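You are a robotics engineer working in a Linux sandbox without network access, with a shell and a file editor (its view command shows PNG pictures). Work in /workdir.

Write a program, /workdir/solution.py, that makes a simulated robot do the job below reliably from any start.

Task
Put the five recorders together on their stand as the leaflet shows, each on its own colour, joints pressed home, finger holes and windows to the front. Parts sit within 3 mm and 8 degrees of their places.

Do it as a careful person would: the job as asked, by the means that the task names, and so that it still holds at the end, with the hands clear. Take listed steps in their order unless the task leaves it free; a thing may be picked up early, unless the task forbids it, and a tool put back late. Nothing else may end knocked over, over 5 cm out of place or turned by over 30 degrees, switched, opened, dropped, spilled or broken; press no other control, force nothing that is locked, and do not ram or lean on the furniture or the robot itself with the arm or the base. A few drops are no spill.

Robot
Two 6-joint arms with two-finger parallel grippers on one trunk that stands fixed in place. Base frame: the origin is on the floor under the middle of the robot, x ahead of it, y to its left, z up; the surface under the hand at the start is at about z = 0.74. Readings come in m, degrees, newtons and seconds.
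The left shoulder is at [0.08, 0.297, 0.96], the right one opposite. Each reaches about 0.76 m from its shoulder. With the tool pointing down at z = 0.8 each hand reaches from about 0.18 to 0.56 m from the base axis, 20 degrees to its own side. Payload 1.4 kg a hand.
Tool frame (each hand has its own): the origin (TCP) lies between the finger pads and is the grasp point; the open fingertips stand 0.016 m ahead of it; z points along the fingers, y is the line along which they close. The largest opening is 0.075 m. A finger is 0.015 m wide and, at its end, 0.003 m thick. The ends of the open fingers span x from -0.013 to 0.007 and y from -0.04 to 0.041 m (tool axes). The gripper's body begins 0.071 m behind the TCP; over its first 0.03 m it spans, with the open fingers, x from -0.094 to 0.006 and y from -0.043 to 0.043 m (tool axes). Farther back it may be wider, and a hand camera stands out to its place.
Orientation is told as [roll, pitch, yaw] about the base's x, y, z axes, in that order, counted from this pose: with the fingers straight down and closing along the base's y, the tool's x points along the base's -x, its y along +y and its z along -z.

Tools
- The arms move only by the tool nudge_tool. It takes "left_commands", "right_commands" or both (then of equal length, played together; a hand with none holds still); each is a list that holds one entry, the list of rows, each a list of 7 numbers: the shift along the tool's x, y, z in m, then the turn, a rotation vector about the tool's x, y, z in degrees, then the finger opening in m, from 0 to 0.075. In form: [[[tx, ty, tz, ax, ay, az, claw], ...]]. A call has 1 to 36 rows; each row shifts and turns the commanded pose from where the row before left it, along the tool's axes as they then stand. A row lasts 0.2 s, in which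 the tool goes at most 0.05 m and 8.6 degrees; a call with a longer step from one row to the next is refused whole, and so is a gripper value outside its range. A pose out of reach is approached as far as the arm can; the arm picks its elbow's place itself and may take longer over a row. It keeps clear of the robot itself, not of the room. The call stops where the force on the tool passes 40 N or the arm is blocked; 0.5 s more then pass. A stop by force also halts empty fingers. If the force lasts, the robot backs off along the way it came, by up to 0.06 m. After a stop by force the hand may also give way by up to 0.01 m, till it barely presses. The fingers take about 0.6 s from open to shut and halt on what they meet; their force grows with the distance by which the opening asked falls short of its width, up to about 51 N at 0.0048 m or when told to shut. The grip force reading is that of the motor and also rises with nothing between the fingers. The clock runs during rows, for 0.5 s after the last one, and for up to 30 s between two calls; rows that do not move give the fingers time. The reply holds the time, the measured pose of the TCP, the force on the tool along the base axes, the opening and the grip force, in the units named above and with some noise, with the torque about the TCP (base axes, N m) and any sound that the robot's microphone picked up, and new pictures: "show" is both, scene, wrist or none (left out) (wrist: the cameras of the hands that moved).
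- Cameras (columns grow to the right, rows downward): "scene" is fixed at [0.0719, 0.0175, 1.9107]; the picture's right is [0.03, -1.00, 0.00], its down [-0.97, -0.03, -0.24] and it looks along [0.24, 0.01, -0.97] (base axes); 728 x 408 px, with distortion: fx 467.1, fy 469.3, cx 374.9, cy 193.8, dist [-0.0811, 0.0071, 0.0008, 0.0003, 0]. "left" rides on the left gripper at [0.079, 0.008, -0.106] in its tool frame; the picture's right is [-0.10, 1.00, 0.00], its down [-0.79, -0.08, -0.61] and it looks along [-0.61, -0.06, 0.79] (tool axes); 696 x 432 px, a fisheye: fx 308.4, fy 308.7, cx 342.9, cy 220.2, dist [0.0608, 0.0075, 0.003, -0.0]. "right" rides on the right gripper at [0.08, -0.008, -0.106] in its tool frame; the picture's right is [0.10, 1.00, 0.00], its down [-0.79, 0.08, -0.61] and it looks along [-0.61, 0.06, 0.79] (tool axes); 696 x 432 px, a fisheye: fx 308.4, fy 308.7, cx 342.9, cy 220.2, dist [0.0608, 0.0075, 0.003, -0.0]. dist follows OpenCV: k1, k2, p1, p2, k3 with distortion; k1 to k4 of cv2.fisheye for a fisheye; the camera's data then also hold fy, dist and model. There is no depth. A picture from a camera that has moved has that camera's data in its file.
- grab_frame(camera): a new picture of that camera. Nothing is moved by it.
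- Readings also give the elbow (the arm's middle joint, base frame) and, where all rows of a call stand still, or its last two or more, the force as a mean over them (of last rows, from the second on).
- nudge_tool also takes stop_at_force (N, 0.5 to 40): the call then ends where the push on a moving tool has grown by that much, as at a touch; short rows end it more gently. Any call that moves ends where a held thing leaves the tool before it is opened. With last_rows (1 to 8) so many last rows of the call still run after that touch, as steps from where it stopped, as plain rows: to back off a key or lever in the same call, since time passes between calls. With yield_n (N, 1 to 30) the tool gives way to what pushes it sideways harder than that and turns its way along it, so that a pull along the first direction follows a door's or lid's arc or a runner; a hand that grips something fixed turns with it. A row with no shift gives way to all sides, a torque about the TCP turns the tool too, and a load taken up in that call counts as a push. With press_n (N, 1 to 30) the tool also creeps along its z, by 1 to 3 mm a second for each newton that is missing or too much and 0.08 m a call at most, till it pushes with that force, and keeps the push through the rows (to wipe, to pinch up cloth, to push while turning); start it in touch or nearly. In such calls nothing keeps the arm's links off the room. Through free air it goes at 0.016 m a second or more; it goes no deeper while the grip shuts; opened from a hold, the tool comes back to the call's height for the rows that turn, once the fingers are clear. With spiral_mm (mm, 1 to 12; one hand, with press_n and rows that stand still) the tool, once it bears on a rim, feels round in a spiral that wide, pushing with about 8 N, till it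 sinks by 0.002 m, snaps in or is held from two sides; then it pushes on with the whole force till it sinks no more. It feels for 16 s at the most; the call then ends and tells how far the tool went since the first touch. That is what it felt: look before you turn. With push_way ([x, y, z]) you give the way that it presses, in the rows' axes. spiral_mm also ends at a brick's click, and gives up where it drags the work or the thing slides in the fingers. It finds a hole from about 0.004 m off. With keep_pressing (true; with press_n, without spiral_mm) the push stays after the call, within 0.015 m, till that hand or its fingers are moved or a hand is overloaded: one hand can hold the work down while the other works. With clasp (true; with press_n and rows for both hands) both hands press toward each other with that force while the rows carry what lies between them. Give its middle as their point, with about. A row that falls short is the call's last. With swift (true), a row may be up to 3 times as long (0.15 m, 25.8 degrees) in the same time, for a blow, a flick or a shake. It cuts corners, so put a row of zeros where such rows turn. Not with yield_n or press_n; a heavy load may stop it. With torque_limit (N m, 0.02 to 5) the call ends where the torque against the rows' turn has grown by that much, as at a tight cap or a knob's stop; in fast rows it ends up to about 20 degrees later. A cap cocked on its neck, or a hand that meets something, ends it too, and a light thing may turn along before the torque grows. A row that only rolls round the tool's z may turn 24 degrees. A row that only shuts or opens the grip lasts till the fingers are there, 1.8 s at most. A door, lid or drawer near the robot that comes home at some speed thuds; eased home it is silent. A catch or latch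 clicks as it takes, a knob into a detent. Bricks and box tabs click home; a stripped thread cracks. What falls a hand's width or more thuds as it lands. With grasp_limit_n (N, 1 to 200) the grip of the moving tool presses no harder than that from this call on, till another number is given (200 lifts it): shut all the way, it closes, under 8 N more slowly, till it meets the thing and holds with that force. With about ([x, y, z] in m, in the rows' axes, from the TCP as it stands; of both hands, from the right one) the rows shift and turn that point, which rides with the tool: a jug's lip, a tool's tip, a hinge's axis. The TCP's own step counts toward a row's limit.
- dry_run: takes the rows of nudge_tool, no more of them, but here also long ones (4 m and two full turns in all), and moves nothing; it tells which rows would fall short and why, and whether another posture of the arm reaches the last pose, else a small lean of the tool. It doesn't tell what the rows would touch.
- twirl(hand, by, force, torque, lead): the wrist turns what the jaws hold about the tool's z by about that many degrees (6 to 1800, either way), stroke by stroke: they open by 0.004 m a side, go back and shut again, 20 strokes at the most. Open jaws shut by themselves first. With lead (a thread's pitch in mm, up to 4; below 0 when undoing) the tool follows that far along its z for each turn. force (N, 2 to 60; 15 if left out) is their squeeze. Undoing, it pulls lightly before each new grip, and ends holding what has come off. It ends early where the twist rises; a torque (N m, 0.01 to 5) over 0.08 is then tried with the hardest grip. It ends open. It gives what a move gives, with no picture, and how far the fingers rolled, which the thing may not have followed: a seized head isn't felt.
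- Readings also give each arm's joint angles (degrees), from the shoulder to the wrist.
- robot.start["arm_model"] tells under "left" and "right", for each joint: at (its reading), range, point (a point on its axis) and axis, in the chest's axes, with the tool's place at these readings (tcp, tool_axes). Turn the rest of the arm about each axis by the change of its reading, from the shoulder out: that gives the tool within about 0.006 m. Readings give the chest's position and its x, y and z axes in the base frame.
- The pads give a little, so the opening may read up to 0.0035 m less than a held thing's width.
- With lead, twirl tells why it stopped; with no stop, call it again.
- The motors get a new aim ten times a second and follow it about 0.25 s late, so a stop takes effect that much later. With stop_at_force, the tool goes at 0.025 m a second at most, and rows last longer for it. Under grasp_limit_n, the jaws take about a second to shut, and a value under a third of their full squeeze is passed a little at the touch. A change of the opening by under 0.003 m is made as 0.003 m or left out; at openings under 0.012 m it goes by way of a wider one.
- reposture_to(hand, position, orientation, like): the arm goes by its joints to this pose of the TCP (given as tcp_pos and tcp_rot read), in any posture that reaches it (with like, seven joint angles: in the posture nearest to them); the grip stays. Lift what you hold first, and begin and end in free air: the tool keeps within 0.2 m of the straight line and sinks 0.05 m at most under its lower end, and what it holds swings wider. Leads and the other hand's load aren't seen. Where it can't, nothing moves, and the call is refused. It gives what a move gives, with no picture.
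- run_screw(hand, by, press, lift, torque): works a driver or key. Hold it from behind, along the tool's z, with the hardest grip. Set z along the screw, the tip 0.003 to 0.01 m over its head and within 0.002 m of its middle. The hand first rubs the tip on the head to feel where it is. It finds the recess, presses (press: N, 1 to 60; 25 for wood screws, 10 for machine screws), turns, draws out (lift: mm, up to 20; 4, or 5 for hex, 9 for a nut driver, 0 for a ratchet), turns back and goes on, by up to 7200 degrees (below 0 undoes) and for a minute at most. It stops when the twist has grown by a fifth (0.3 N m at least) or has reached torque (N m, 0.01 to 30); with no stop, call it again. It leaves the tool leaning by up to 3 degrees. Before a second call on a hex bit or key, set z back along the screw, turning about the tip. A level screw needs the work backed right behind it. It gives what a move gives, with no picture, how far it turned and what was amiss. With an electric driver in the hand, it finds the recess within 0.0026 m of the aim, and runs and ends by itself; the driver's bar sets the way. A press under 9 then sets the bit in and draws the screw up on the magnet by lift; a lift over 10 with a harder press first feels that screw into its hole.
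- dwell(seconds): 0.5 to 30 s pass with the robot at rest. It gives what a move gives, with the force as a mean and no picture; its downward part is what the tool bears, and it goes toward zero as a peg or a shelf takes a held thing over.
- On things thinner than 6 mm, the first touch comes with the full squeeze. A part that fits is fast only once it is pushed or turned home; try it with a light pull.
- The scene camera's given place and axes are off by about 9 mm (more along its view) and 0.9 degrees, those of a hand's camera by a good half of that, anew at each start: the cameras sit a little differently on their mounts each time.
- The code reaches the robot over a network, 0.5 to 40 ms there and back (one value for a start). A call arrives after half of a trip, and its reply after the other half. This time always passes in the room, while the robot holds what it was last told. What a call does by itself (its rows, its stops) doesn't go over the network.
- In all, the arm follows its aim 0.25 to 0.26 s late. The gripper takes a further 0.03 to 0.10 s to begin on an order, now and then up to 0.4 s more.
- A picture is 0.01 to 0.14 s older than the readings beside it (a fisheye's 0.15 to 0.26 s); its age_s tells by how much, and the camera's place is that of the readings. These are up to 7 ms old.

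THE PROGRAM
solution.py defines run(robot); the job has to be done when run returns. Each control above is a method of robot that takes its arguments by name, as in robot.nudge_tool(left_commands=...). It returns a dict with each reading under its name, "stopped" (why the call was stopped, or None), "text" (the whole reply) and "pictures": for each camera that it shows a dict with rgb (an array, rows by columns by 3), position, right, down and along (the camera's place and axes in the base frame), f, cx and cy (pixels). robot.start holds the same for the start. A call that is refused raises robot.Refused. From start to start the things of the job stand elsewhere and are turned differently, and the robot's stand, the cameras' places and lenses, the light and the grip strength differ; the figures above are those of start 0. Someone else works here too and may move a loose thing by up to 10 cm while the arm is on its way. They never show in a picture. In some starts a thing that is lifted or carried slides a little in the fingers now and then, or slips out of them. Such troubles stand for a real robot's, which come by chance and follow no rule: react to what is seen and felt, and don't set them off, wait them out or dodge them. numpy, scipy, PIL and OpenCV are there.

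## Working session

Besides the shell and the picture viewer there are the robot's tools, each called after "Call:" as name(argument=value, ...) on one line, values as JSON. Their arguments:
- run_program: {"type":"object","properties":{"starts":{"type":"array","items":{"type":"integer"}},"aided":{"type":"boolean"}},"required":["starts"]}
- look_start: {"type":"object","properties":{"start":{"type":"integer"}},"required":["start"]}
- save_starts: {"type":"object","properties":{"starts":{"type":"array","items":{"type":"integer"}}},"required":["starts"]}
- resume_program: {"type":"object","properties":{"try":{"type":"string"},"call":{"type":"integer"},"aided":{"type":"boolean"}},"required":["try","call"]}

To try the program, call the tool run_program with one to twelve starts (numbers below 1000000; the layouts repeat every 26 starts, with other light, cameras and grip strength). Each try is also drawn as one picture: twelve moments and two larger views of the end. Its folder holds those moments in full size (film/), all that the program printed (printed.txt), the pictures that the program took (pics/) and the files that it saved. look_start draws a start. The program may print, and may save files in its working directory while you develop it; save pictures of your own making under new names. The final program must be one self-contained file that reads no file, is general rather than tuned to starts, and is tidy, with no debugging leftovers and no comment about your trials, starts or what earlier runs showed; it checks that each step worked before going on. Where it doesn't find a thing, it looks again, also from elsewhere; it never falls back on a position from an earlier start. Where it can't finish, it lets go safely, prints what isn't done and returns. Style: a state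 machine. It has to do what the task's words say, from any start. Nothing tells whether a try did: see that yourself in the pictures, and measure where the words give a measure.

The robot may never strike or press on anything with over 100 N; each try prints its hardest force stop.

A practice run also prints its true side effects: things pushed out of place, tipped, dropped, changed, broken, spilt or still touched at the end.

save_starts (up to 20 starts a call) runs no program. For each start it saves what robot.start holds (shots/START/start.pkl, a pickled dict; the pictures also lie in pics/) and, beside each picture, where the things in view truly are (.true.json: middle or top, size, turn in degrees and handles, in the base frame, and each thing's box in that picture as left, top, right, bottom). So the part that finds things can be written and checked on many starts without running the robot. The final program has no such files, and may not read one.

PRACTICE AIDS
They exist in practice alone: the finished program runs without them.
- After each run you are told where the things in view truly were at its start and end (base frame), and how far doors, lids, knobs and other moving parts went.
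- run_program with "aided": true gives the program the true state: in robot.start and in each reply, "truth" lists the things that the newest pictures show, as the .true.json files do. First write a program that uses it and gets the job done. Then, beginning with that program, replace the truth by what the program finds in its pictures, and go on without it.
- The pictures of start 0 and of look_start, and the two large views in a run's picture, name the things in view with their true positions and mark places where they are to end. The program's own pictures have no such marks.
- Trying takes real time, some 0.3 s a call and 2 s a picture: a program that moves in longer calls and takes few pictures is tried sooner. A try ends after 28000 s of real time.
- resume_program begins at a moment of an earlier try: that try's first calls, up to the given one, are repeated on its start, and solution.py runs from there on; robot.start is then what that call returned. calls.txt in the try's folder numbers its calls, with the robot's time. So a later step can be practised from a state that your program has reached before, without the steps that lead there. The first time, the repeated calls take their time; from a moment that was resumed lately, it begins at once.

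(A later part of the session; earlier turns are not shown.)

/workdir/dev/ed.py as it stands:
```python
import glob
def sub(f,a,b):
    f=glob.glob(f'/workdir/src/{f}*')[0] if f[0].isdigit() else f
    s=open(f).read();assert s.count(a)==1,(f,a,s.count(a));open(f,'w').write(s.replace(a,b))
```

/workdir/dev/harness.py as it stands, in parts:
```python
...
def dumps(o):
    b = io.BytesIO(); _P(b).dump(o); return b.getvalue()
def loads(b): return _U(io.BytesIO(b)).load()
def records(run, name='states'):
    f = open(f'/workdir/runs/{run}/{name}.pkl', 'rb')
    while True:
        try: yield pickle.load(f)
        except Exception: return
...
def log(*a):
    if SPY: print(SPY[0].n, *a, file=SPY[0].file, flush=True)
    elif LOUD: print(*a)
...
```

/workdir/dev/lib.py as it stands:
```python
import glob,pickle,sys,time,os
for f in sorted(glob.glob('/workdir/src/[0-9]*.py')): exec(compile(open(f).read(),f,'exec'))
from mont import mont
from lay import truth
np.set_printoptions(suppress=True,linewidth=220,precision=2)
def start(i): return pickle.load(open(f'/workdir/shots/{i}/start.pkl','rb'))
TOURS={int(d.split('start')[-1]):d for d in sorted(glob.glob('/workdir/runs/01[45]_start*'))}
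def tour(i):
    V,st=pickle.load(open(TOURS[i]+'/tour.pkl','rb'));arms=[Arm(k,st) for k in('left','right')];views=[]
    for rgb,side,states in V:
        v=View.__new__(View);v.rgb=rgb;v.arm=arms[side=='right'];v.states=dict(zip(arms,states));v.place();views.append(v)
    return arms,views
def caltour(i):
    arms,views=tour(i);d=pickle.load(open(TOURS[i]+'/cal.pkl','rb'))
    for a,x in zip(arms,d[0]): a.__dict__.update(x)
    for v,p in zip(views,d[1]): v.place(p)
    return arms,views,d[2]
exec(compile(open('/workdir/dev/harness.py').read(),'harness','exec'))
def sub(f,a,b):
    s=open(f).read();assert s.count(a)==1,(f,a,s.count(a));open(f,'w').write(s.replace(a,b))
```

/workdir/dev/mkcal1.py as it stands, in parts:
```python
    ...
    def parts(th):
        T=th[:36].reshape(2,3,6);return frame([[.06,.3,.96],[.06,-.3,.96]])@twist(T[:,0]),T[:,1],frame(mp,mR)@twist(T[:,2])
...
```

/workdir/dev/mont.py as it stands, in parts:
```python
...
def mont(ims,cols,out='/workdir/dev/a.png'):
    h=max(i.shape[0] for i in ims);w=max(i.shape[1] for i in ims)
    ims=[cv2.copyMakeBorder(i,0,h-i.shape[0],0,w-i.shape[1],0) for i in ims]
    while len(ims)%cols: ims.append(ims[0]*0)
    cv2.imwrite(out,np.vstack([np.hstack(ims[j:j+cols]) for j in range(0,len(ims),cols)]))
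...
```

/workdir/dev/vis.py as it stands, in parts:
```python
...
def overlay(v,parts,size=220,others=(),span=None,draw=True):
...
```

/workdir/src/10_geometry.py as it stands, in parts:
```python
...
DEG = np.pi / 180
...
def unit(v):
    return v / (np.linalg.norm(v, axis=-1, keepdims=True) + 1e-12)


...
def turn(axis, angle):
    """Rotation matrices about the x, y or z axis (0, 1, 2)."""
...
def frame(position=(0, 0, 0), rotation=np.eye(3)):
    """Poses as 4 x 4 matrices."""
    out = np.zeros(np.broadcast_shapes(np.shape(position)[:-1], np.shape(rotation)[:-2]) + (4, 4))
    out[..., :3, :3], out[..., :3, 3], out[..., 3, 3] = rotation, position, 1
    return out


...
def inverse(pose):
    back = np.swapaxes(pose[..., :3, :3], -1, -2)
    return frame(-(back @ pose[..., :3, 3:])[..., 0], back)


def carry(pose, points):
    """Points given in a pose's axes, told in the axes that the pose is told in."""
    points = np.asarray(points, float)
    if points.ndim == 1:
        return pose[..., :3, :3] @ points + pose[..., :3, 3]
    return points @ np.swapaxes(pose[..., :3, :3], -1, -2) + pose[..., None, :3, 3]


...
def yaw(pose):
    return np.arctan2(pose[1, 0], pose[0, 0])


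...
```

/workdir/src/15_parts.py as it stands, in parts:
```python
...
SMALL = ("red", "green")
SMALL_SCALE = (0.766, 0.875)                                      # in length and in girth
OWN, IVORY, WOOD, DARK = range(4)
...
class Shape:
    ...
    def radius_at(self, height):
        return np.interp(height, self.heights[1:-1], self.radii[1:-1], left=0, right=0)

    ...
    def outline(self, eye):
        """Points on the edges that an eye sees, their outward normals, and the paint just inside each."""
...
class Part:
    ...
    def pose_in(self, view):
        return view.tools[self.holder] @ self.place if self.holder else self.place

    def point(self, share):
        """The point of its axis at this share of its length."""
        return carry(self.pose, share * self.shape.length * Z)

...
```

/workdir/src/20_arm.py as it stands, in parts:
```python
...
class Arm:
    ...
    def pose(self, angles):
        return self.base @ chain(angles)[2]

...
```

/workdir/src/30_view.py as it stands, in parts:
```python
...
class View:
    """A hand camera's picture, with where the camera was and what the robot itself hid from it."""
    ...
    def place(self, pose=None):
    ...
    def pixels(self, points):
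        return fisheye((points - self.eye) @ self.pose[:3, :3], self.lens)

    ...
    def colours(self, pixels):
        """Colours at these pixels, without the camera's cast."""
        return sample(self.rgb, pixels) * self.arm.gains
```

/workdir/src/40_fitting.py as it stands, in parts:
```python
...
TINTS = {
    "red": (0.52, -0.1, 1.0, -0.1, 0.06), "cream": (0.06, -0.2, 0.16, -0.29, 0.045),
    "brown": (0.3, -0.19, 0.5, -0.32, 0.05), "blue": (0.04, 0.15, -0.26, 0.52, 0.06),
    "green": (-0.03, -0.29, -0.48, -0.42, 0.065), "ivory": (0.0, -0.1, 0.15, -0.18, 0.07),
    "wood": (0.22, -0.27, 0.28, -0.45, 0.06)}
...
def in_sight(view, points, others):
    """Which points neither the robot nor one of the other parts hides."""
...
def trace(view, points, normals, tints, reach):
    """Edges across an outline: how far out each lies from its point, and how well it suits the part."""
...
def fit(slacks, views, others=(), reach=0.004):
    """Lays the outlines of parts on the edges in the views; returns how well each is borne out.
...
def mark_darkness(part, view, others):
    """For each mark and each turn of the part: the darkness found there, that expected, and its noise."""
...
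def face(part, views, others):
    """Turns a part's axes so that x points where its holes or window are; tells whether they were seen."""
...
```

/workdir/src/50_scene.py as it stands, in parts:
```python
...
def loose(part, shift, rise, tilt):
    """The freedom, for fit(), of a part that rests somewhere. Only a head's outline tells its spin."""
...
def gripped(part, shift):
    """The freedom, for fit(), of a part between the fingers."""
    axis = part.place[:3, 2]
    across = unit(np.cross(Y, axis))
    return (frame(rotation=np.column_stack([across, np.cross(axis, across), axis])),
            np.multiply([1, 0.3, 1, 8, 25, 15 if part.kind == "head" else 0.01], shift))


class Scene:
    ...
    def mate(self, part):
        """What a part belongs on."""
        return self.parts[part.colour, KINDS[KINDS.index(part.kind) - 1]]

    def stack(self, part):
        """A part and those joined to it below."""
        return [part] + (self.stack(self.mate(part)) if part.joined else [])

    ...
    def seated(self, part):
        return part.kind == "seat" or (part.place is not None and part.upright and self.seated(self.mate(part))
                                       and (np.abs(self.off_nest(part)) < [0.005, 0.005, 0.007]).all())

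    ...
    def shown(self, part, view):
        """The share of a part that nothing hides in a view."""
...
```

```bash
cd /workdir; cat > dev/lg.sh <<'E'
# usage: lg.sh run from to   -> compact log
awk -v a=$2 -v b=$3 '($1+0>=a && $1+0<=b)' /workdir/runs/$1/log.txt | grep -v -E 'SELECT|FORESEE| PLAN' | sed -E 's/ +/ /g; s/\[ /[/g; s/ \]/]/g' | tac | awk '{k=$1 $2} !(k==p && ($2=="gauge"||$2=="sight")) {print} {p=k}' | tac | sed -E '/face/s/\[[a-z]+ \[[^]]*\]/[/; s/\[(foot|body|head) /[/g' | cut -c1-140
E
n=$(grep -m1 'APPROACH red body' runs/020_start2/log.txt | cut -d' ' -f1); sh dev/lg.sh 020_start2 $n 400; grep -E 'APPROACH' runs/020_start2/log.txt | awk '{printf "%s %s; ", $1,$3}'
```

```text
212 sight foot 0.61 d[-0.8 -0.6 -0.] r0.0
212 face foot kept -0 ->-0.9 [ y-1 t0]
212 plan R60/0.52! c0.3 0.3s
212 APPROACH red body [[558 -319 817] y4 t0] [[500 148 789] y-4 t0]
215 sight body 0.65 d[-1.5 -1.4 -0.] r0.1
215 face body seen -1 ->2.5 [ y4 t0]
215 GRASP red body [[558 -319 817] y4 t0] [[500 148 789] y-4 t0]
219 width 18.0
219 LIFT red body [[558 -320 817] y4 t1] [[500 148 789] y-4 t0]
221 gauge body 0.51 d[0. -0.5 -0.4] r0.9
221 face body guess -168 ->-165.1 [ y4 t1]
221 plan R61/0.52s c2.0 0.2s
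221 TRANSPORT red body [[555 -320 861] y4 t1] [[500 148 789] y-4 t0]
222 ALIGN red body [[495 147 892] y37 t1] [[500 148 789] y-4 t0]
224 gauge body 0.52 d[1.2 1.6 0.3] r1.1 foot 0.53 d[1.4 0.1 -1.] r0.3
224 face body guess -78 ->148.5 [ y37 t1]
224 face foot seen -2 ->-4.5 [ y-4 t0]
224 plan R60/0.52s c1.9 0.1s
224 TRANSPORT red body [[495 147 892] y37 t1] [[500 148 789] y-4 t0]
226 ALIGN red body [[500 147 895] y3 t0] [[500 148 789] y-4 t0]
228 gauge body 0.53 d[-0.7 -0.7 0.] r0.7 foot 0.58 d[-1. 0.9 0.4] r0.4
228 face body guess +1 ->116.8 [ y3 t0]
228 face foot kept +0 ->-4.5 [ y-4 t0]
232 trim [0.1 -0.] h 8.8
233 gauge body 0.52 d[0.4 0.3 0.3] r0.3 foot 0.56 d[-0.3 0.5 -0.2] r0.1
233 face body guess -1 ->115.6 [ y3 t1]
233 face foot seen -0 ->-4.7 [ y-4 t0]
234 trim [-0.1 -0.3] h 6.6
235 gauge body 0.53 d[-0.1 -0.2 -0.1] r0.3 foot 0.56 d[-0.1 0.3 0.1] r0.1
235 face body guess +0 ->115.8 [ y3 t0]
235 face foot seen -0 ->-5.1 [ y-4 t0]
236 trim [0.2 -0.2] h 7.0
237 gauge body 0.54 d[0. 0.1 -0.2] r0.3 foot 0.56 d[0.1 0.1 0.1] r0.1
237 face body guess -0 ->115.4 [ y3 t0]
237 face foot seen +1 ->-4.3 [ y-4 t0]
237 INSERT red body [[500 149 883] y3 t0] [[500 148 789] y-4 t0]
239 RELEASE red body [[499 148 868] y3 t0] [[500 147 789] y-4 t0]
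241 CHECK red body [[499 148 867] y3 t0] [[500 147 789] y-4 t0]
242 sight body 0.62 d[-0.1 -1.8 1.1] r0.1
242 face body guess -19 ->96.3 [ y3 t0]
242 plan L30/0.52! c0.0 0.3s
242 APPROACH red body [[499 148 867] y3 t0] [[500 147 789] y-4 t0]
245 sight body 0.53 d[-0.2 -0. 0.8] r0.2
245 face body guess +7 ->103.4 [ y3 t0]
245 GRASP red body [[499 148 867] y3 t0] [[500 147 789] y-4 t0]
249 width 17.6
249 TWIST red body [[499 147 867] y3 t0] [[500 148 789] y-4 t0]
250 RELEASE red body [[500 147 867] y-104 t1] [[501 148 789] y-7 t0]
252 CHECK red body [[500 147 867] y-103 t0] [[501 148 789] y-7 t0]
253 sight body 0.56 d[1.6 -1.3 1.8] r0.3
253 face body guess -1 ->-4.0 [ y-103 t0]
253 INSPECT red body [[500 147 867] y-103 t0] [[501 148 789] y-7 t0]
256 sight body 0.58 d[-2. 0. 0.3] r0.3
256 face body guess +100 ->96.0 [ y-103 t0]
256 plan L30/0.52! c0.0 0.3s
256 APPROACH red body [[500 147 867] y-103 t0] [[501 148 789] y-7 t0]
258 sight body 0.50 d[0.9 -1.2 0.1] r0.1
258 face body guess +2 ->98.2 [ y-103 t0]
258 GRASP red body [[500 147 867] y-103 t0] [[501 148 789] y-7 t0]
262 width 17.6
262 TWIST red body [[500 149 867] y-103 t0] [[500 149 789] y-8 t0]
263 RELEASE red body [[501 147 867] y155 t1] [[501 148 789] y-12 t1]
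265 CHECK red body [[501 148 867] y155 t0] [[500 148 789] y-12 t0]
266 sight body 0.56 d[1.9 -1.4 1.7] r0.2
266 face body guess +0 ->-3.0 [ y155 t0]
266 INSPECT red body [[501 148 867] y155 t0] [[500 148 789] y-12 t0]
269 sight body 0.64 d[-0.5 -0.2 0.3] r0.2
269 face body guess +159 ->156.3 [ y155 t0]
269 plan L30/0.52! c1.0 0.3s
269 APPROACH red body [[501 148 867] y155 t0] [[500 148 789] y-12 t0]
271 sight body 0.54 d[0.7 -0.8 0.4] r0.1
271 face body guess -1 ->155.6 [ y155 t0]
271 GRASP red body [[501 148 867] y155 t0] [[500 148 789] y-12 t0]
275 width 17.8
275 TWIST red body [[501 147 867] y155 t1] [[500 148 789] y-12 t0]
277 RELEASE red body [[501 147 867] y-4 t0] [[501 147 789] y-22 t0]
279 CHECK red body [[501 147 867] y-4 t0] [[500 147 789] y-22 t0]
280 sight body 0.56 d[1.3 -0.5 1.6] r0.4
280 face body guess -0 ->-4.1 [ y-4 t0]
280 INSPECT red body [[501 147 867] y-4 t0] [[500 147 789] y-22 t0]
283 sight body 0.65 d[0.5 -0.9 0.2] r0.3
283 face body seen -1 ->-4.8 [ y-4 t0]
283 plan L30/0.52! c0.0 0.3s
283 APPROACH red body [[501 147 867] y-4 t0] [[500 147 789] y-22 t0]
285 sight body 0.57 d[0.2 -0.8 0.4] r0.3
285 face body kept -0 ->-4.8 [ y-4 t0]
285 GRASP red body [[501 147 867] y-4 t0] [[500 147 789] y-22 t0]
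287 width 17.6
287 TWIST red body [[501 147 867] y-4 t0] [[500 147 789] y-22 t0]
288 RELEASE red body [[501 147 867] y-4 t0] [[500 147 789] y-22 t0]
290 CHECK red body [[501 147 867] y-3 t0] [[500 147 789] y-22 t0]
291 sight body 0.53 d[2.3 -0.1 1.4] r0.2
291 face body kept -0 ->-4.3 [ y-3 t0]
291 INSPECT red body [[501 147 867] y-3 t0] [[500 147 789] y-22 t0]
294 sight body 0.63 d[-0.7 -1.7 0.6] r0.2
294 face body seen +0 ->-3.9 [ y-3 t0]
294 plan L30/0.52! c0.0 0.2s
294 APPROACH red body [[501 147 867] y-3 t0] [[500 147 789] y-22 t0]
296 sight body 0.54 d[0.1 0.2 0.5] r0.1
296 face body kept -0 ->-3.9 [ y-3 t0]
296 GRASP red body [[501 147 867] y-3 t0] [[500 147 789] y-22 t0]
298 width 17.6
298 TWIST red body [[501 147 867] y-4 t0] [[500 147 789] y-22 t0]
299 RELEASE red body [[500 147 868] y-4 t0] [[500 148 789] y-22 t0]
301 CHECK red body [[500 148 867] y-4 t0] [[500 148 789] y-22 t0]
302 sight body 0.56 d[1.8 -0.4 1.9] r0.2
302 face body kept +0 ->-4.2 [ y-4 t0]
302 INSPECT red body [[500 148 867] y-4 t0] [[500 148 789] y-22 t0]
305 sight body 0.64 d[-0.6 -0.7 0.] r0.1
305 face body seen -0 ->-4.4 [ y-4 t0]
305 plan L30/0.52! c0.0 0.3s
305 APPROACH red body [[500 148 867] y-4 t0] [[500 148 789] y-22 t0]
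307 sight body 0.53 d[0.4 -0.2 0.6] r0.1
307 face body kept +0 ->-4.4 [ y-4 t0]
307 GRASP red body [[500 148 867] y-4 t0] [[500 148 789] y-22 t0]
311 width 17.6
311 TWIST red body [[502 148 867] y-4 t1] [[501 148 790] y-23 t1]
312 RELEASE red body [[501 148 867] y-4 t1] [[500 148 789] y-24 t0]
314 CHECK red body [[500 148 867] y-5 t0] [[500 148 789] y-24 t0]
315 sight body 0.57 d[1.3 -0.1 1.6] r0.3
315 face body kept -0 ->-4.5 [ y-5 t0]
315 INSPECT red body [[500 148 867] y-5 t0] [[500 148 789] y-24 t0]
318 sight body 0.65 d[-0.9 -1.4 0.3] r0.3
318 face body seen -3 ->-7.3 [ y-5 t0]
318 plan L30/0.52! c0.0 0.3s
318 APPROACH red body [[500 148 867] y-5 t0] [[500 148 789] y-24 t0]
320 sight body 0.54 d[1.1 0.5 0.7] r0.2
320 face body kept -0 ->-7.3 [ y-5 t0]
320 GRASP red body [[500 148 867] y-5 t0] [[500 148 789] y-24 t0]
324 width 17.6
324 TWIST red body [[501 148 867] y-6 t1] [[501 148 789] y-23 t0]
325 RELEASE red body [[502 148 867] y-2 t1] [[500 148 789] y-24 t1]
327 CHECK red body [[500 148 867] y-5 t0] [[500 148 789] y-23 t0]
328 sight body 0.58 d[2.1 0.5 1.7] r0.2
328 face body kept -0 ->-4.1 [ y-5 t0]
328 INSPECT red body [[500 148 867] y-5 t0] [[500 148 789] y-23 t0]
331 sight body 0.60 d[-1.3 -2.5 0.3] r0.1
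331 face body seen -2 ->-5.9 [ y-5 t0]
331 plan L30/0.52! c0.0 0.3s
331 APPROACH red body [[500 148 867] y-5 t0] [[500 148 789] y-23 t0]
333 sight body 0.55 d[0.7 0.8 0.2] r0.1
333 face body kept -0 ->-5.9 [ y-5 t0]
333 GRASP red body [[500 148 867] y-5 t0] [[500 148 789] y-23 t0]
337 width 17.6
337 TWIST red body [[499 148 867] y-5 t1] [[500 148 789] y-23 t0]
338 RELEASE red body [[499 148 867] y-3 t1] [[500 148 789] y-23 t0]
340 CHECK red body [[500 148 867] y-4 t0] [[500 148 789] y-23 t0]
341 sight body 0.52 d[1.7 1.3 1.6] r0.2
341 face body kept +0 ->-4.1 [ y-4 t0]
341 INSPECT red body [[500 148 867] y-4 t0] [[500 148 789] y-23 t0]
344 sight body 0.66 d[-1. -2. 0.3] r0.1
344 face body seen -1 ->-4.7 [ y-4 t0]
344 plan L30/0.52! c0.0 0.3s
344 APPROACH red body [[500 148 867] y-4 t0] [[500 148 789] y-23 t0]
346 sight body 0.56 d[-0. 0. 0.5] r0.1
346 face body kept +0 ->-4.7 [ y-4 t0]
346 GRASP red body [[500 148 867] y-4 t0] [[500 148 789] y-23 t0]
349 width 17.6
349 TWIST red body [[499 148 867] y-4 t0] [[500 148 789] y-23 t0]
350 RELEASE red body [[499 148 867] y-4 t0] [[500 148 789] y-23 t0]
352 CHECK red body [[499 148 867] y-4 t0] [[499 148 789] y-23 t0]
353 sight body 0.56 d[0.9 -1.3 1.7] r0.1
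353 face body kept -0 ->-4.3 [ y-4 t0]
353 INSPECT red body [[499 148 867] y-4 t0] [[499 148 789] y-23 t0]
356 sight body 0.64 d[-1.2 -1.2 0.2] r0.2
356 face body seen -0 ->-4.7 [ y-4 t0]
356 plan L30/0.52! c0.0 0.3s
356 APPROACH red body [[499 148 867] y-4 t0] [[499 148 789] y-23 t0]
358 sight body 0.52 d[0.7 1.7 0.4] r0.1
358 face body kept -0 ->-4.7 [ y-4 t0]
358 GRASP red body [[499 148 867] y-4 t0] [[499 148 789] y-23 t0]
361 width 17.6
361 TWIST red body [[499 148 868] y-4 t1] [[500 148 789] y-23 t0]
362 RELEASE red body [[499 148 867] y-4 t1] [[500 148 789] y-23 t0]
364 CHECK red body [[499 148 867] y-4 t0] [[500 148 789] y-23 t0]
365 sight body 0.54 d[1.3 1.1 1.5] r0.2
365 face body kept +0 ->-4.5 [ y-4 t0]
365 INSPECT red body [[499 148 867] y-4 t0] [[500 148 789] y-23 t0]
368 sight body 0.61 d[-1.3 -2.5 0.2] r0.1
368 face body seen -0 ->-5.0 [ y-4 t0]
368 plan L30/0.52! c0.0 0.3s
368 APPROACH red body [[499 148 867] y-4 t0] [[500 148 789] y-23 t0]
370 sight body 0.55 d[0.4 0.9 0.4] r0.1
370 face body kept +0 ->-5.0 [ y-4 t0]
370 GRASP red body [[499 148 867] y-4 t0] [[500 148 789] y-23 t0]
370 PRINT calls 370 real 985 wait 903 cpu 78
28 red; 53 red; 56 red; 65 cream; 95 brown; 119 blue; 158 green; 185 green; 199 green; 212 red; 242 red; 256 red; 269 red; 283 red; 294 red; 305 red; 318 red; 331 red; 344 red; 356 red; 368 red; 
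```

```bash
cd /workdir
cd dev; cat > data.py <<'E'
from vis import *
def looks(run,lo=0,hi=1e9,states=None):
    for n,state,b,T in records(run,'looks'):
        if lo<=n<=hi and state!='calibrate' and (not states or state in states): yield (n,state,*loads(b),T)
def unwrap(p,v,lo,hi,px=.00025,half=90):
    a=np.arange(-half,half,px/.011/DEG)*DEG;h=np.arange(hi,lo,-px);pose=p.pose_in(v)
    P=np.stack([np.outer(p.shape.radius_at(h),np.cos(a)),np.outer(p.shape.radius_at(h),np.sin(a)),h[:,None]+0*a],-1)
    return cv2.remap(v.rgb,v.pixels(P@pose[:3,:3].T+pose[:3,3]).astype(np.float32),None,cv2.INTER_CUBIC)[...,::-1]
E
cat > q3.py <<'E'
from data import *
ims=[]
for n,state,job,views,T in looks('020_start2'):
    if n in(58,67,73,86,91,221,228):
        for v in views:
            for d in (0,1): 
                im=overlay(v,[job.part],300,draw=d);cv2.putText(im,str(n),(2,12),0,.45,(0,255,255));ims.append(im)
mont(ims,10)
E
python q3.py
```

```text
(no output)
```

View /workdir/dev/a.png

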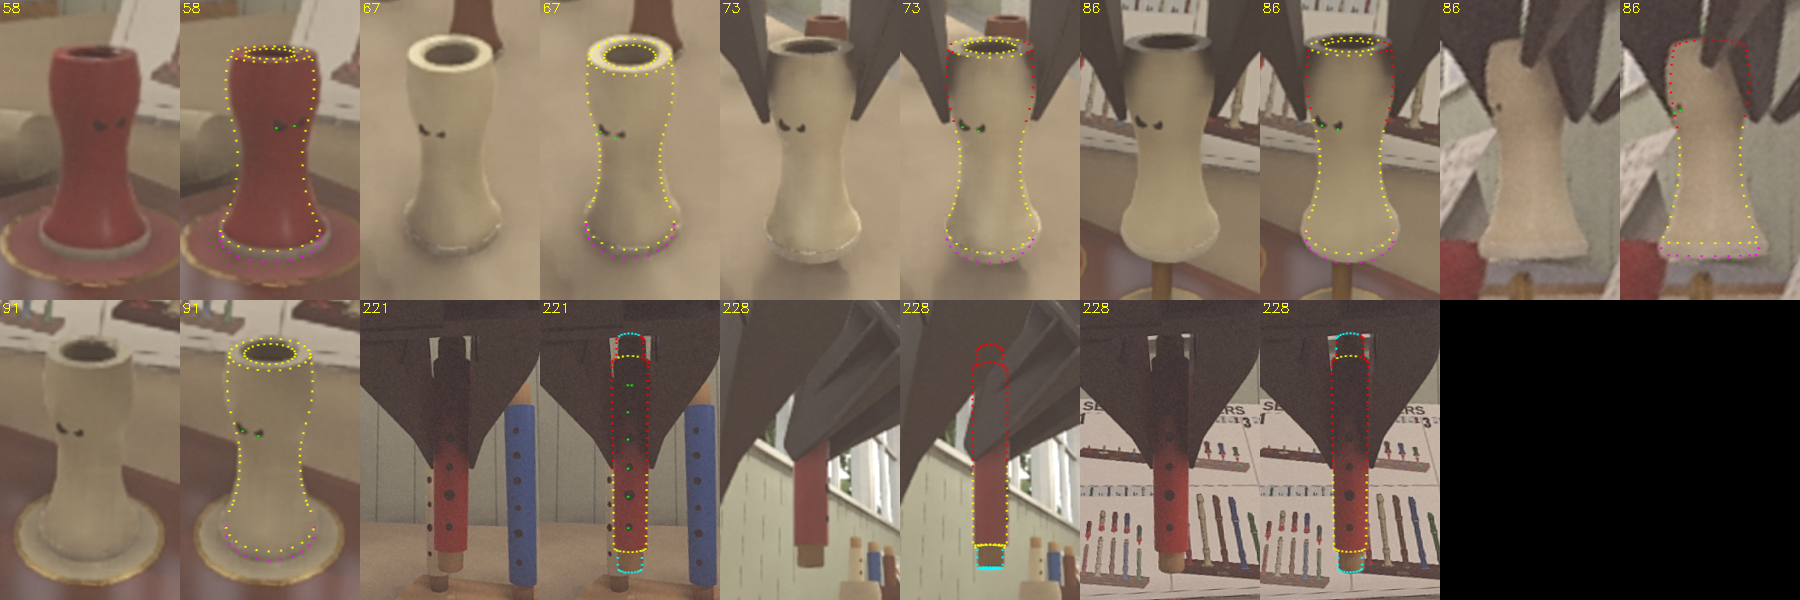

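```bash
cd /workdir/dev; cat > mkset.py <<'E'
# collects (part fitted in each single view, view, truth yaw) for offline tests -> set_<run>.pkl
from data import *
for run in sys.argv[1:]:
  f=open(f'/workdir/runs/{run}/set.pkl','wb');k=0
  for n,state,job,views,T in looks(run):
    sc=job.scene;p=job.part;front=yaw(sc.parts['red','seat'].pose)-np.pi;items=[]
    if run.startswith('020') and n>296: break
    for q in sc.known:
        t=T.get(str(q))
        if t and t['n']==n and q.upright: q.place=q.place@frame(rotation=turn(2,(t['yaw']-90)*DEG+front-yaw(q.pose)))
    if p.holder:
        m=sc.mate(p);fit({p:gripped(p,.004),**({m:loose(m,.002,.001,.01)} if len(views)>1 else {})},views,sc.known,.008)
    for q in sc.known:
        t=T.get(str(q))
        for v in views:
            if (q.kind=='seat' or t and t['n']==n) and np.linalg.norm(v.eye-q.point(.5))<.27 and sc.shown(q,v)>.3 and not(q.kind=='seat' and sc.seated(sc.parts[q.colour,'foot'])):
                w=replace(q);s=fit({w:gripped(w,.001) if w.holder else loose(w,.002,.001,.005)},[v],sc.known,.005)[0];items.append((w,v,s));k+=1
    pickle.dump((n,state,dumps((sc,items))),f)
  print(run,k)
E
python mkset.py 020_start2; cat >> data.py <<'E'
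def dataset(runs):
    for run in runs:
        for n,state,b in records(run,'set'):
            sc,items=loads(b)
            for p in sc.parts.values(): p.shape=SHAPES[p.kind,p.colour in SMALL]
            for w,v,s in items: w.shape=SHAPES[w.kind,w.colour in SMALL];yield f'{run}:{n}',sc,w,v,s
E
cat > q4.py <<'E'
from data import *
A=defaultdict(list)
for tag,sc,w,v,s in dataset(sys.argv[1:]):
    way=unit(v.eye-w.point(.6));sm=w.colour in SMALL
    if w.kind in('foot',) and s>.4 and way@w.pose[:3,0]>.7:
        h=w.shape.marks[0,0];im=unwrap(w,v,h-.006,h+.006,.00005,45).max(-1).astype(float);A[w.kind,sm,v.arm.side].append(im/np.median(im[np.r_[:40,200:240]]))
ims=[]
for k,v in sorted(A.items()):
    m=np.mean(v,0);d=np.maximum(np.linspace(m[40:50].mean(0),m[190:200].mean(0),160)-m[40:200]-.03,0);n=d.shape[1];a=np.linspace(-45,45,n);h=(80-np.arange(160))*.05
    print(k,len(v),[(round((d[:,s]*a[s]).sum()/d[:,s].sum(),1),round((d[:,s].T*h).sum()/d[:,s].sum(),2),round(d[:,s].sum()*.0025,2),round(d[:,s].max(),2)) for s in(a<2,a>2)].__repr__().replace('np.float64',''))
    ims.append(np.clip(m*200,0,255).astype(np.uint8))
mont(ims,4)
E
python q4.py 020_start2
```

```text
020_start2 297
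('foot', False, 'left') 17 [((-16.1), (0.56), (6.22), (0.64)), ((10.7), (0.87), (2.7), (0.41))]
('foot', False, 'right') 25 [((-18.6), (0.62), (3.29), (0.34)), ((13.0), (0.86), (1.73), (0.35))]
('foot', True, 'left') 10 [((-17.1), (0.43), (1.46), (0.21)), ((21.7), (0.28), (1.54), (0.21))]
('foot', True, 'right') 13 [((-14.4), (-0.16), (3.09), (0.28)), ((22.6), (0.26), (4.2), (0.34))]
```

View /workdir/dev/a.png

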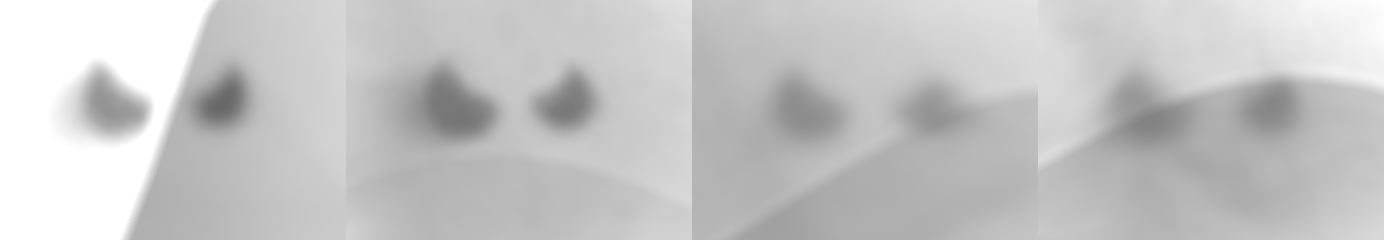

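```bash
cd /workdir/dev; cat > t_prof.py <<'E'
from data import *
R=defaultdict(list);S=defaultdict(list)
for tag,sc,w,v,s in dataset(sys.argv[2:]):
    if w.kind not in sys.argv[1]: continue
    s=fit({w:gripped(w,.0005) if w.holder else loose(w,.0007,.0007,.003)},[v],sc.known,.002)[0];sm=w.colour in SMALL;S[w.kind,w.colour].append(s)
    if s<.33: continue
    pose=w.pose_in(v);p,n,k=w.shape.outline(carry(inverse(pose),v.eye));P=carry(pose,p);N=n@pose[:3,:3].T;ok=in_sight(v,P+.001*N,[o for o in sc.known if str(o)!=str(w)])
    if ok.sum()<5: continue
    o,m=trace(v,P,N,np.array([TINTS[x] for x in(w.colour,'ivory','wood')])[k],.001);m=m*(abs(o)<.0016);o=o[np.arange(len(o)),m.argmax(1)];L=(SMALL_SCALE[0] if sm else 1)
    for pi,ni,oi,mi in zip(p[ok],n[ok],o[ok],m.max(1)[ok]):
        ring=np.abs(w.shape.heights-pi[2]).min()<1e-7
        key=(f'ring{pi[2]/L*1e3:.0f}r{np.hypot(*pi[:2])*1e3:.0f}'+('^' if ni[2]>.6 else 'v' if ni[2]<-.6 else '>')) if ring else int(pi[2]/L*1e3//(5 if w.kind in('foot','seat') else 8)*(5 if w.kind in('foot','seat') else 8))
        R[w.kind,sm,ring,key].append(oi*1e3 if mi>.05 else np.nan)
for g in sorted({k[:3] for k in R}):
    print(g,' '.join(f'{k[3]}:{np.nanmedian(v):+.2f}'+(f'({np.isfinite(v).mean():.1f})' if np.isfinite(v).mean()<.6 else '') for k,v in sorted(R.items(),key=lambda x:(x[0][:3],str(x[0][3]).zfill(3))) if k[:3]==g and len(v)>25))
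print({k[0]+k[1][:3]:np.percentile(v,[10,50]).round(2).tolist() for k,v in sorted(S.items())})
E
python t_prof.py seat,foot,body 020_start2
```

```text
('body', False, np.False_) 
('body', False, np.True_) ring0r7v:-0.19 ring14r10v:+0.16
('body', True, np.False_) 0:+0.36 8:+0.49 16:+0.18 24:+0.18 32:+0.16 40:+0.18 48:+0.18 56:+0.12 64:+0.15 72:+0.13 80:+0.14 88:+0.08 96:+0.08 104:+0.05 112:+0.02 120:+0.06 128:+0.05 136:+0.08 144:+0.20 152:+0.15
('body', True, np.True_) ring0r4^:+0.03 ring0r4v:+0.15 ring0r6>:-0.37(0.5) ring0r6^:-0.16 ring0r6v:-0.13 ring142r10>:-0.03 ring142r10^:+0.26 ring142r8^:-0.08 ring14r6v:-0.26 ring14r8>:-0.04 ring14r8^:-0.07 ring14r8v:+0.09 ring159r5^:+0.28 ring159r5v:-0.10 ring159r8^:-0.21
('foot', False, np.False_) 0:+0.57 5:+0.49 10:+0.38 15:+0.36 20:+0.16 25:+0.21 30:+0.11 35:+0.09 40:+0.23 45:+0.33 50:+0.39 55:+0.51 60:+0.23 65:+0.09
('foot', False, np.True_) ring0r15v:+0.17 ring0r16>:+0.37 ring0r16^:-0.77 ring0r16v:+0.22 ring0r6^:-0.62 ring0r6v:+1.00 ring4r15>:+0.12 ring4r15v:-0.26 ring66r12>:+0.13 ring66r12^:+0.14 ring66r7>:-0.25 ring66r7^:-0.18 ring66r7v:+0.13
('foot', True, np.False_) 0:+0.31 5:+0.30 10:+0.35 15:+0.18 20:+0.08 25:+0.11 30:+0.01 35:+0.07 40:+0.17 45:+0.30 50:+0.31 55:+0.40 60:+0.21
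('foot', True, np.True_) ring0r14>:+0.48 ring0r14^:-0.24 ring0r14v:+0.20 ring0r5^:+0.27 ring0r5v:-0.05 ring4r13>:+0.06 ring4r13v:-0.22 ring66r10>:+0.01 ring66r10^:+0.08 ring66r6>:-0.43 ring66r6^:-0.24 ring66r6v:-0.05
('seat', False, np.False_) 0:-0.72 5:-0.75 10:-0.69 15:-0.82 20:-0.69 25:-0.64 30:-0.61 35:-0.61 40:-0.23
('seat', False, np.True_) ring0r24>:-0.09 ring0r24^:-0.28 ring0r24v:+0.17 ring0r5>:+0.64 ring0r5^:+0.19 ring42r3>:+0.24 ring42r3^:+0.25
('seat', True, np.False_) 0:-0.74 5:-0.72 10:-0.72 15:-0.72 20:-0.74 25:-0.71 30:-0.74 35:-0.67 40:-0.40
('seat', True, np.True_) ring0r24>:-0.11 ring0r24^:-0.26 ring0r24v:+0.07 ring0r4>:+0.63 ring0r4^:+0.25
{'bodyblu': [0.62, 0.63], 'bodybro': [0.63, 0.63], 'bodygre': [0.65, 0.66], 'bodyred': [0.47, 0.57], 'footblu': [0.5, 0.56], 'footbro': [0.5, 0.55], 'footcre': [0.41, 0.5], 'footgre': [0.48, 0.56], 'footred': [0.44, 0.53], 'seatblu': [0.27, 0.44], 'seatbro': [0.31, 0.36], 'seatcre': [0.35, 0.45], 'seatgre': [0.41, 0.46], 'seatred': [0.39, 0.43]}
```

```bash
cd /workdir/dev; python - <<'E'
from ed import sub
sub('15','(0, 4.5, WOOD), (39.5, 4.5, WOOD), (42, 3.2, WOOD)','(0, 3.8, WOOD), (40.5, 3.8, WOOD), (42.3, 3.2, WOOD)')
sub('15','''(0, 15.5, IVORY), (3.8, 15.4, OWN), (10, 12.8, OWN), (20, 10.4, OWN), (30, 9.6, OWN),
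             (35, 9.7, OWN), (42, 10.8, OWN), (50, 12.5, OWN), (56, 12.8, OWN), (62, 12.3, OWN), (66, 11.7, OWN),
             (66, 7.4, DARK)]''','''(0, 15.9, IVORY), (3.5, 15.8, OWN), (10, 13.2, OWN), (20, 10.6, OWN), (30, 9.7, OWN),
             (35, 9.8, OWN), (42, 11, OWN), (50, 12.8, OWN), (56, 13.25, OWN), (62, 12.55, OWN), (66, 11.8, OWN),
             (66, 7.7, DARK)]''')
sub('15','''(0, 7.1, WOOD), (13.5, 7.1, OWN), (13.5, 9.5, OWN), (141.5, 11.45, OWN),
             (141.5, 8.6, WOOD), (159, 8.6, WOOD)''','''(0, 7.5, WOOD), (13.5, 7.5, OWN), (13.5, 9.7, OWN), (141.5, 11.5, OWN),
             (141.5, 8.75, WOOD), (159, 8.75, WOOD)''')
sub('15','[(44.7, -14, 1.8, 1.8), (44.7, 14, 1.3, 1.3)]','[(45.3, -15, 1.5, 1.5), (45.3, 15, 1.5, 1.5)]')
sub('30','''        self.rgb, self.arm = rgb, arm
''','''        self.rgb, self.arm = rgb, arm
        self.black = np.percentile(cv2.blur(rgb, (5, 5))[::4, ::4], 3, axis=(0, 1))
''')
sub('40','''        points = carry(pose, shape.radius_at(heights) * out + heights * Z)''','''        points = carry(pose, (shape.radius_at(heights) + 0.0003) * out + heights * Z)''')
sub('40','''        light = view.colours(view.pixels(points)).max(-1) + 4
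        plain = light[2:].min(0)
''','''        light = (view.colours(view.pixels(points)) - view.black * view.arm.gains).max(-1)
        plain = np.maximum(light[2:].min(0), 3)
''')
sub('40','''        found = np.convolve(np.tile((1 - light[:2].mean(0) / plain) * clear, 3), bell / bell.sum())[540:900]''','''        darkness = np.clip((light[2:].min(0) - light[:2].mean(0)) / plain, -0.3, 1) * clear
        found = np.convolve(np.tile(darkness, 3), bell / bell.sum())[540:900]''')
sub('40','0.4 * clear * area / (area + 2), 0.025 + 1.5 / plain','0.55 * clear * area / (area + 3), 0.03 + 2.5 / plain')
E
cat >> harness.py <<'E'
View.__getattr__ = lambda s, k: s.__dict__.setdefault(k, np.percentile(cv2.blur(s.rgb, (5, 5))[::4, ::4], 3, axis=(0, 1))) if k == 'black' else object.__getattribute__(s, k)
E
cat > t_face2.py <<'E'
from data import *
R=defaultdict(list);bad=[];F=defaultdict(list)
for tag,sc,w,v,s in dataset(sys.argv[1:]):
    if w.kind=='seat' or s<.33 or not w.upright: continue
    o=[x for x in sc.known if str(x)!=str(w)];way=carry(inverse(w.pose_in(v)),v.eye);az=np.degrees(np.arctan2(way[1],way[0]));res=[]
    for f,e,nz in mark_darkness(w,v,o):
        if e[180]>.15 and nz[180]<.15: F[w.kind,w.colour[:3]].append(f[174:187].max()/e[180])
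    for faced in(False,True):
        t=replace(w,faced=faced,doubt=0.);seen=face(t,[v],o);e=yaw(inverse(w.place)@t.place)/DEG;res+=[seen,e]
        if seen and abs(e)>7 or faced and not t.faced: bad.append((tag,str(w),faced,int(az),int(e)))
    if abs(az)<75: R[w.kind,w.colour in SMALL,int(np.round(az/30))*30].append(res)
for g in sorted({k[:2] for k in R}):
    print(g,*[(lambda a,e:f'| {k[2]}: {a[:,0].sum():.0f},{len(e)}/{len(a)} '+(f'{np.median(e):+.1f}~{e.std():.1f}' if len(e) else ''))(a:=np.array(v,float),a[a[:,2]>0,3]) for k,v in sorted(R.items()) if k[:2]==g])
print(len(bad),bad[:10]);print({k[0]+k[1]:np.percentile(v,[10,50]).round(1).tolist() for k,v in sorted(F.items())})
E
python mkset.py 020_start2; python t_prof.py seat,foot,body 020_start2 | tail -1; python t_face2.py 020_start2
```

```text
020_start2 297
{'bodyblu': [0.62, 0.64], 'bodybro': [0.63, 0.63], 'bodygre': [0.65, 0.66], 'bodyred': [0.48, 0.57], 'footblu': [0.51, 0.58], 'footbro': [0.51, 0.55], 'footcre': [0.42, 0.51], 'footgre': [0.48, 0.57], 'footred': [0.45, 0.53], 'seatblu': [0.32, 0.53], 'seatbro': [0.36, 0.44], 'seatcre': [0.44, 0.56], 'seatgre': [0.46, 0.49], 'seatred': [0.43, 0.45]}
('body', False) | -30: 2,2/2 +0.6~0.1 | 0: 2,2/2 -0.1~0.3
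('body', True) | -60: 4,4/4 -7.6~0.4 | -30: 1,1/3 +0.4~0.0 | 0: 10,10/13 +0.0~0.3 | 30: 1,1/1 +0.7~0.0
('foot', False) | -60: 6,6/15 +1.4~0.4 | -30: 8,10/18 -0.4~1.4 | 0: 5,5/7 -0.7~0.9 | 30: 18,19/28 -2.1~0.6 | 60: 2,2/7 -2.9~2.2
('foot', True) | -60: 1,1/11 -0.2~0.0 | -30: 4,4/7 +0.8~0.4 | 0: 7,7/16 -0.5~0.6 | 30: 0,0/4  | 60: 1,1/7 -0.7~0.0
8 [('020_start2:228', 'red body', False, -67, -8), ('020_start2:228', 'red body', True, -67, -8), ('020_start2:233', 'red body', False, -66, -7), ('020_start2:233', 'red body', True, -66, -7), ('020_start2:235', 'red body', False, -67, -7), ('020_start2:235', 'red body', True, -67, -7), ('020_start2:237', 'red body', False, -67, -7), ('020_start2:237', 'red body', True, -67, -7)]
{'bodyblu': [1.2, 1.2], 'bodybro': [1.1, 1.3], 'bodygre': [1.4, 1.6], 'bodyred': [0.9, 1.5], 'footblu': [1.4, 1.6], 'footbro': [1.6, 2.0], 'footcre': [1.3, 1.9], 'footgre': [1.9, 2.0], 'footred': [1.3, 1.9]}
```

```bash
cd /workdir/dev; python - <<'E'
from ed import sub
sub('00','import maximum_filter1d','import maximum_filter1d, minimum_filter1d')
sub('40','''        clear = np.clip(facing / 0.15 - 1.5, 0, 1) * in_sight(view, points[0] + 0.002 * normals, others)
''','''        clear = (facing > 0.1) & in_sight(view, points[0] + 0.002 * normals, others)
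''')
sub('40','''        yield found, 0.55 * clear * area / (area + 3), 0.03 + 2.5 / plain''','''        plainly = np.clip(facing / 0.2 - 1.6, 0, 1) * minimum_filter1d(clear, 13, mode="wrap")
        yield found, 0.75 * plainly * area / (area + 2), 0.04 + 2.5 / plain''')
E
python t_face2.py 020_start2; cat > q5.py <<'E'
from data import *
ims=[]
for tag,sc,w,v,s in dataset(sys.argv[1:]):
    if w.kind=='seat' or s<.33 or not w.upright: continue
    o=[x for x in sc.known if str(x)!=str(w)];way=carry(inverse(w.pose_in(v)),v.eye);az=np.degrees(np.arctan2(way[1],way[0]))
    if abs(az)<45 and not face(replace(w,faced=True,doubt=0.),[v],o):
        im=overlay(v,[w],150,draw=0);cv2.putText(im,tag.split(':')[1]+' %d'%(np.linalg.norm(way)*100),(2,12),0,.4,(0,255,255));ims.append(im)
mont(ims[:32],16)
E
python q5.py 020_start2
```

```text
('body', False) | -30: 2,2/2 +0.6~0.1 | 0: 2,2/2 -0.2~0.3
('body', True) | -60: 4,4/4 -5.9~0.6 | -30: 2,2/3 +0.4~0.0 | 0: 11,11/13 +0.0~0.4 | 30: 1,1/1 -0.4~0.0
('foot', False) | -60: 8,10/15 +1.4~0.8 | -30: 8,8/18 -1.1~0.9 | 0: 4,5/7 -0.7~0.8 | 30: 19,18/28 -2.2~0.5 | 60: 1,1/7 -5.1~0.0
('foot', True) | -60: 1,1/11 +0.9~0.0 | -30: 4,4/7 +0.8~0.4 | 0: 9,12/16 -0.6~1.1 | 30: 0,0/4  | 60: 0,1/7 -1.8~0.0
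1 [('020_start2:73', 'cream foot', False, 26, -30)]
{'bodyblu': [0.8, 0.8], 'bodybro': [0.8, 0.9], 'bodygre': [1.0, 1.1], 'bodyred': [0.6, 1.0], 'footblu': [0.9, 1.0], 'footbro': [0.9, 1.2], 'footcre': [0.9, 1.3], 'footgre': [1.2, 1.3], 'footred': [0.9, 1.2]}
```

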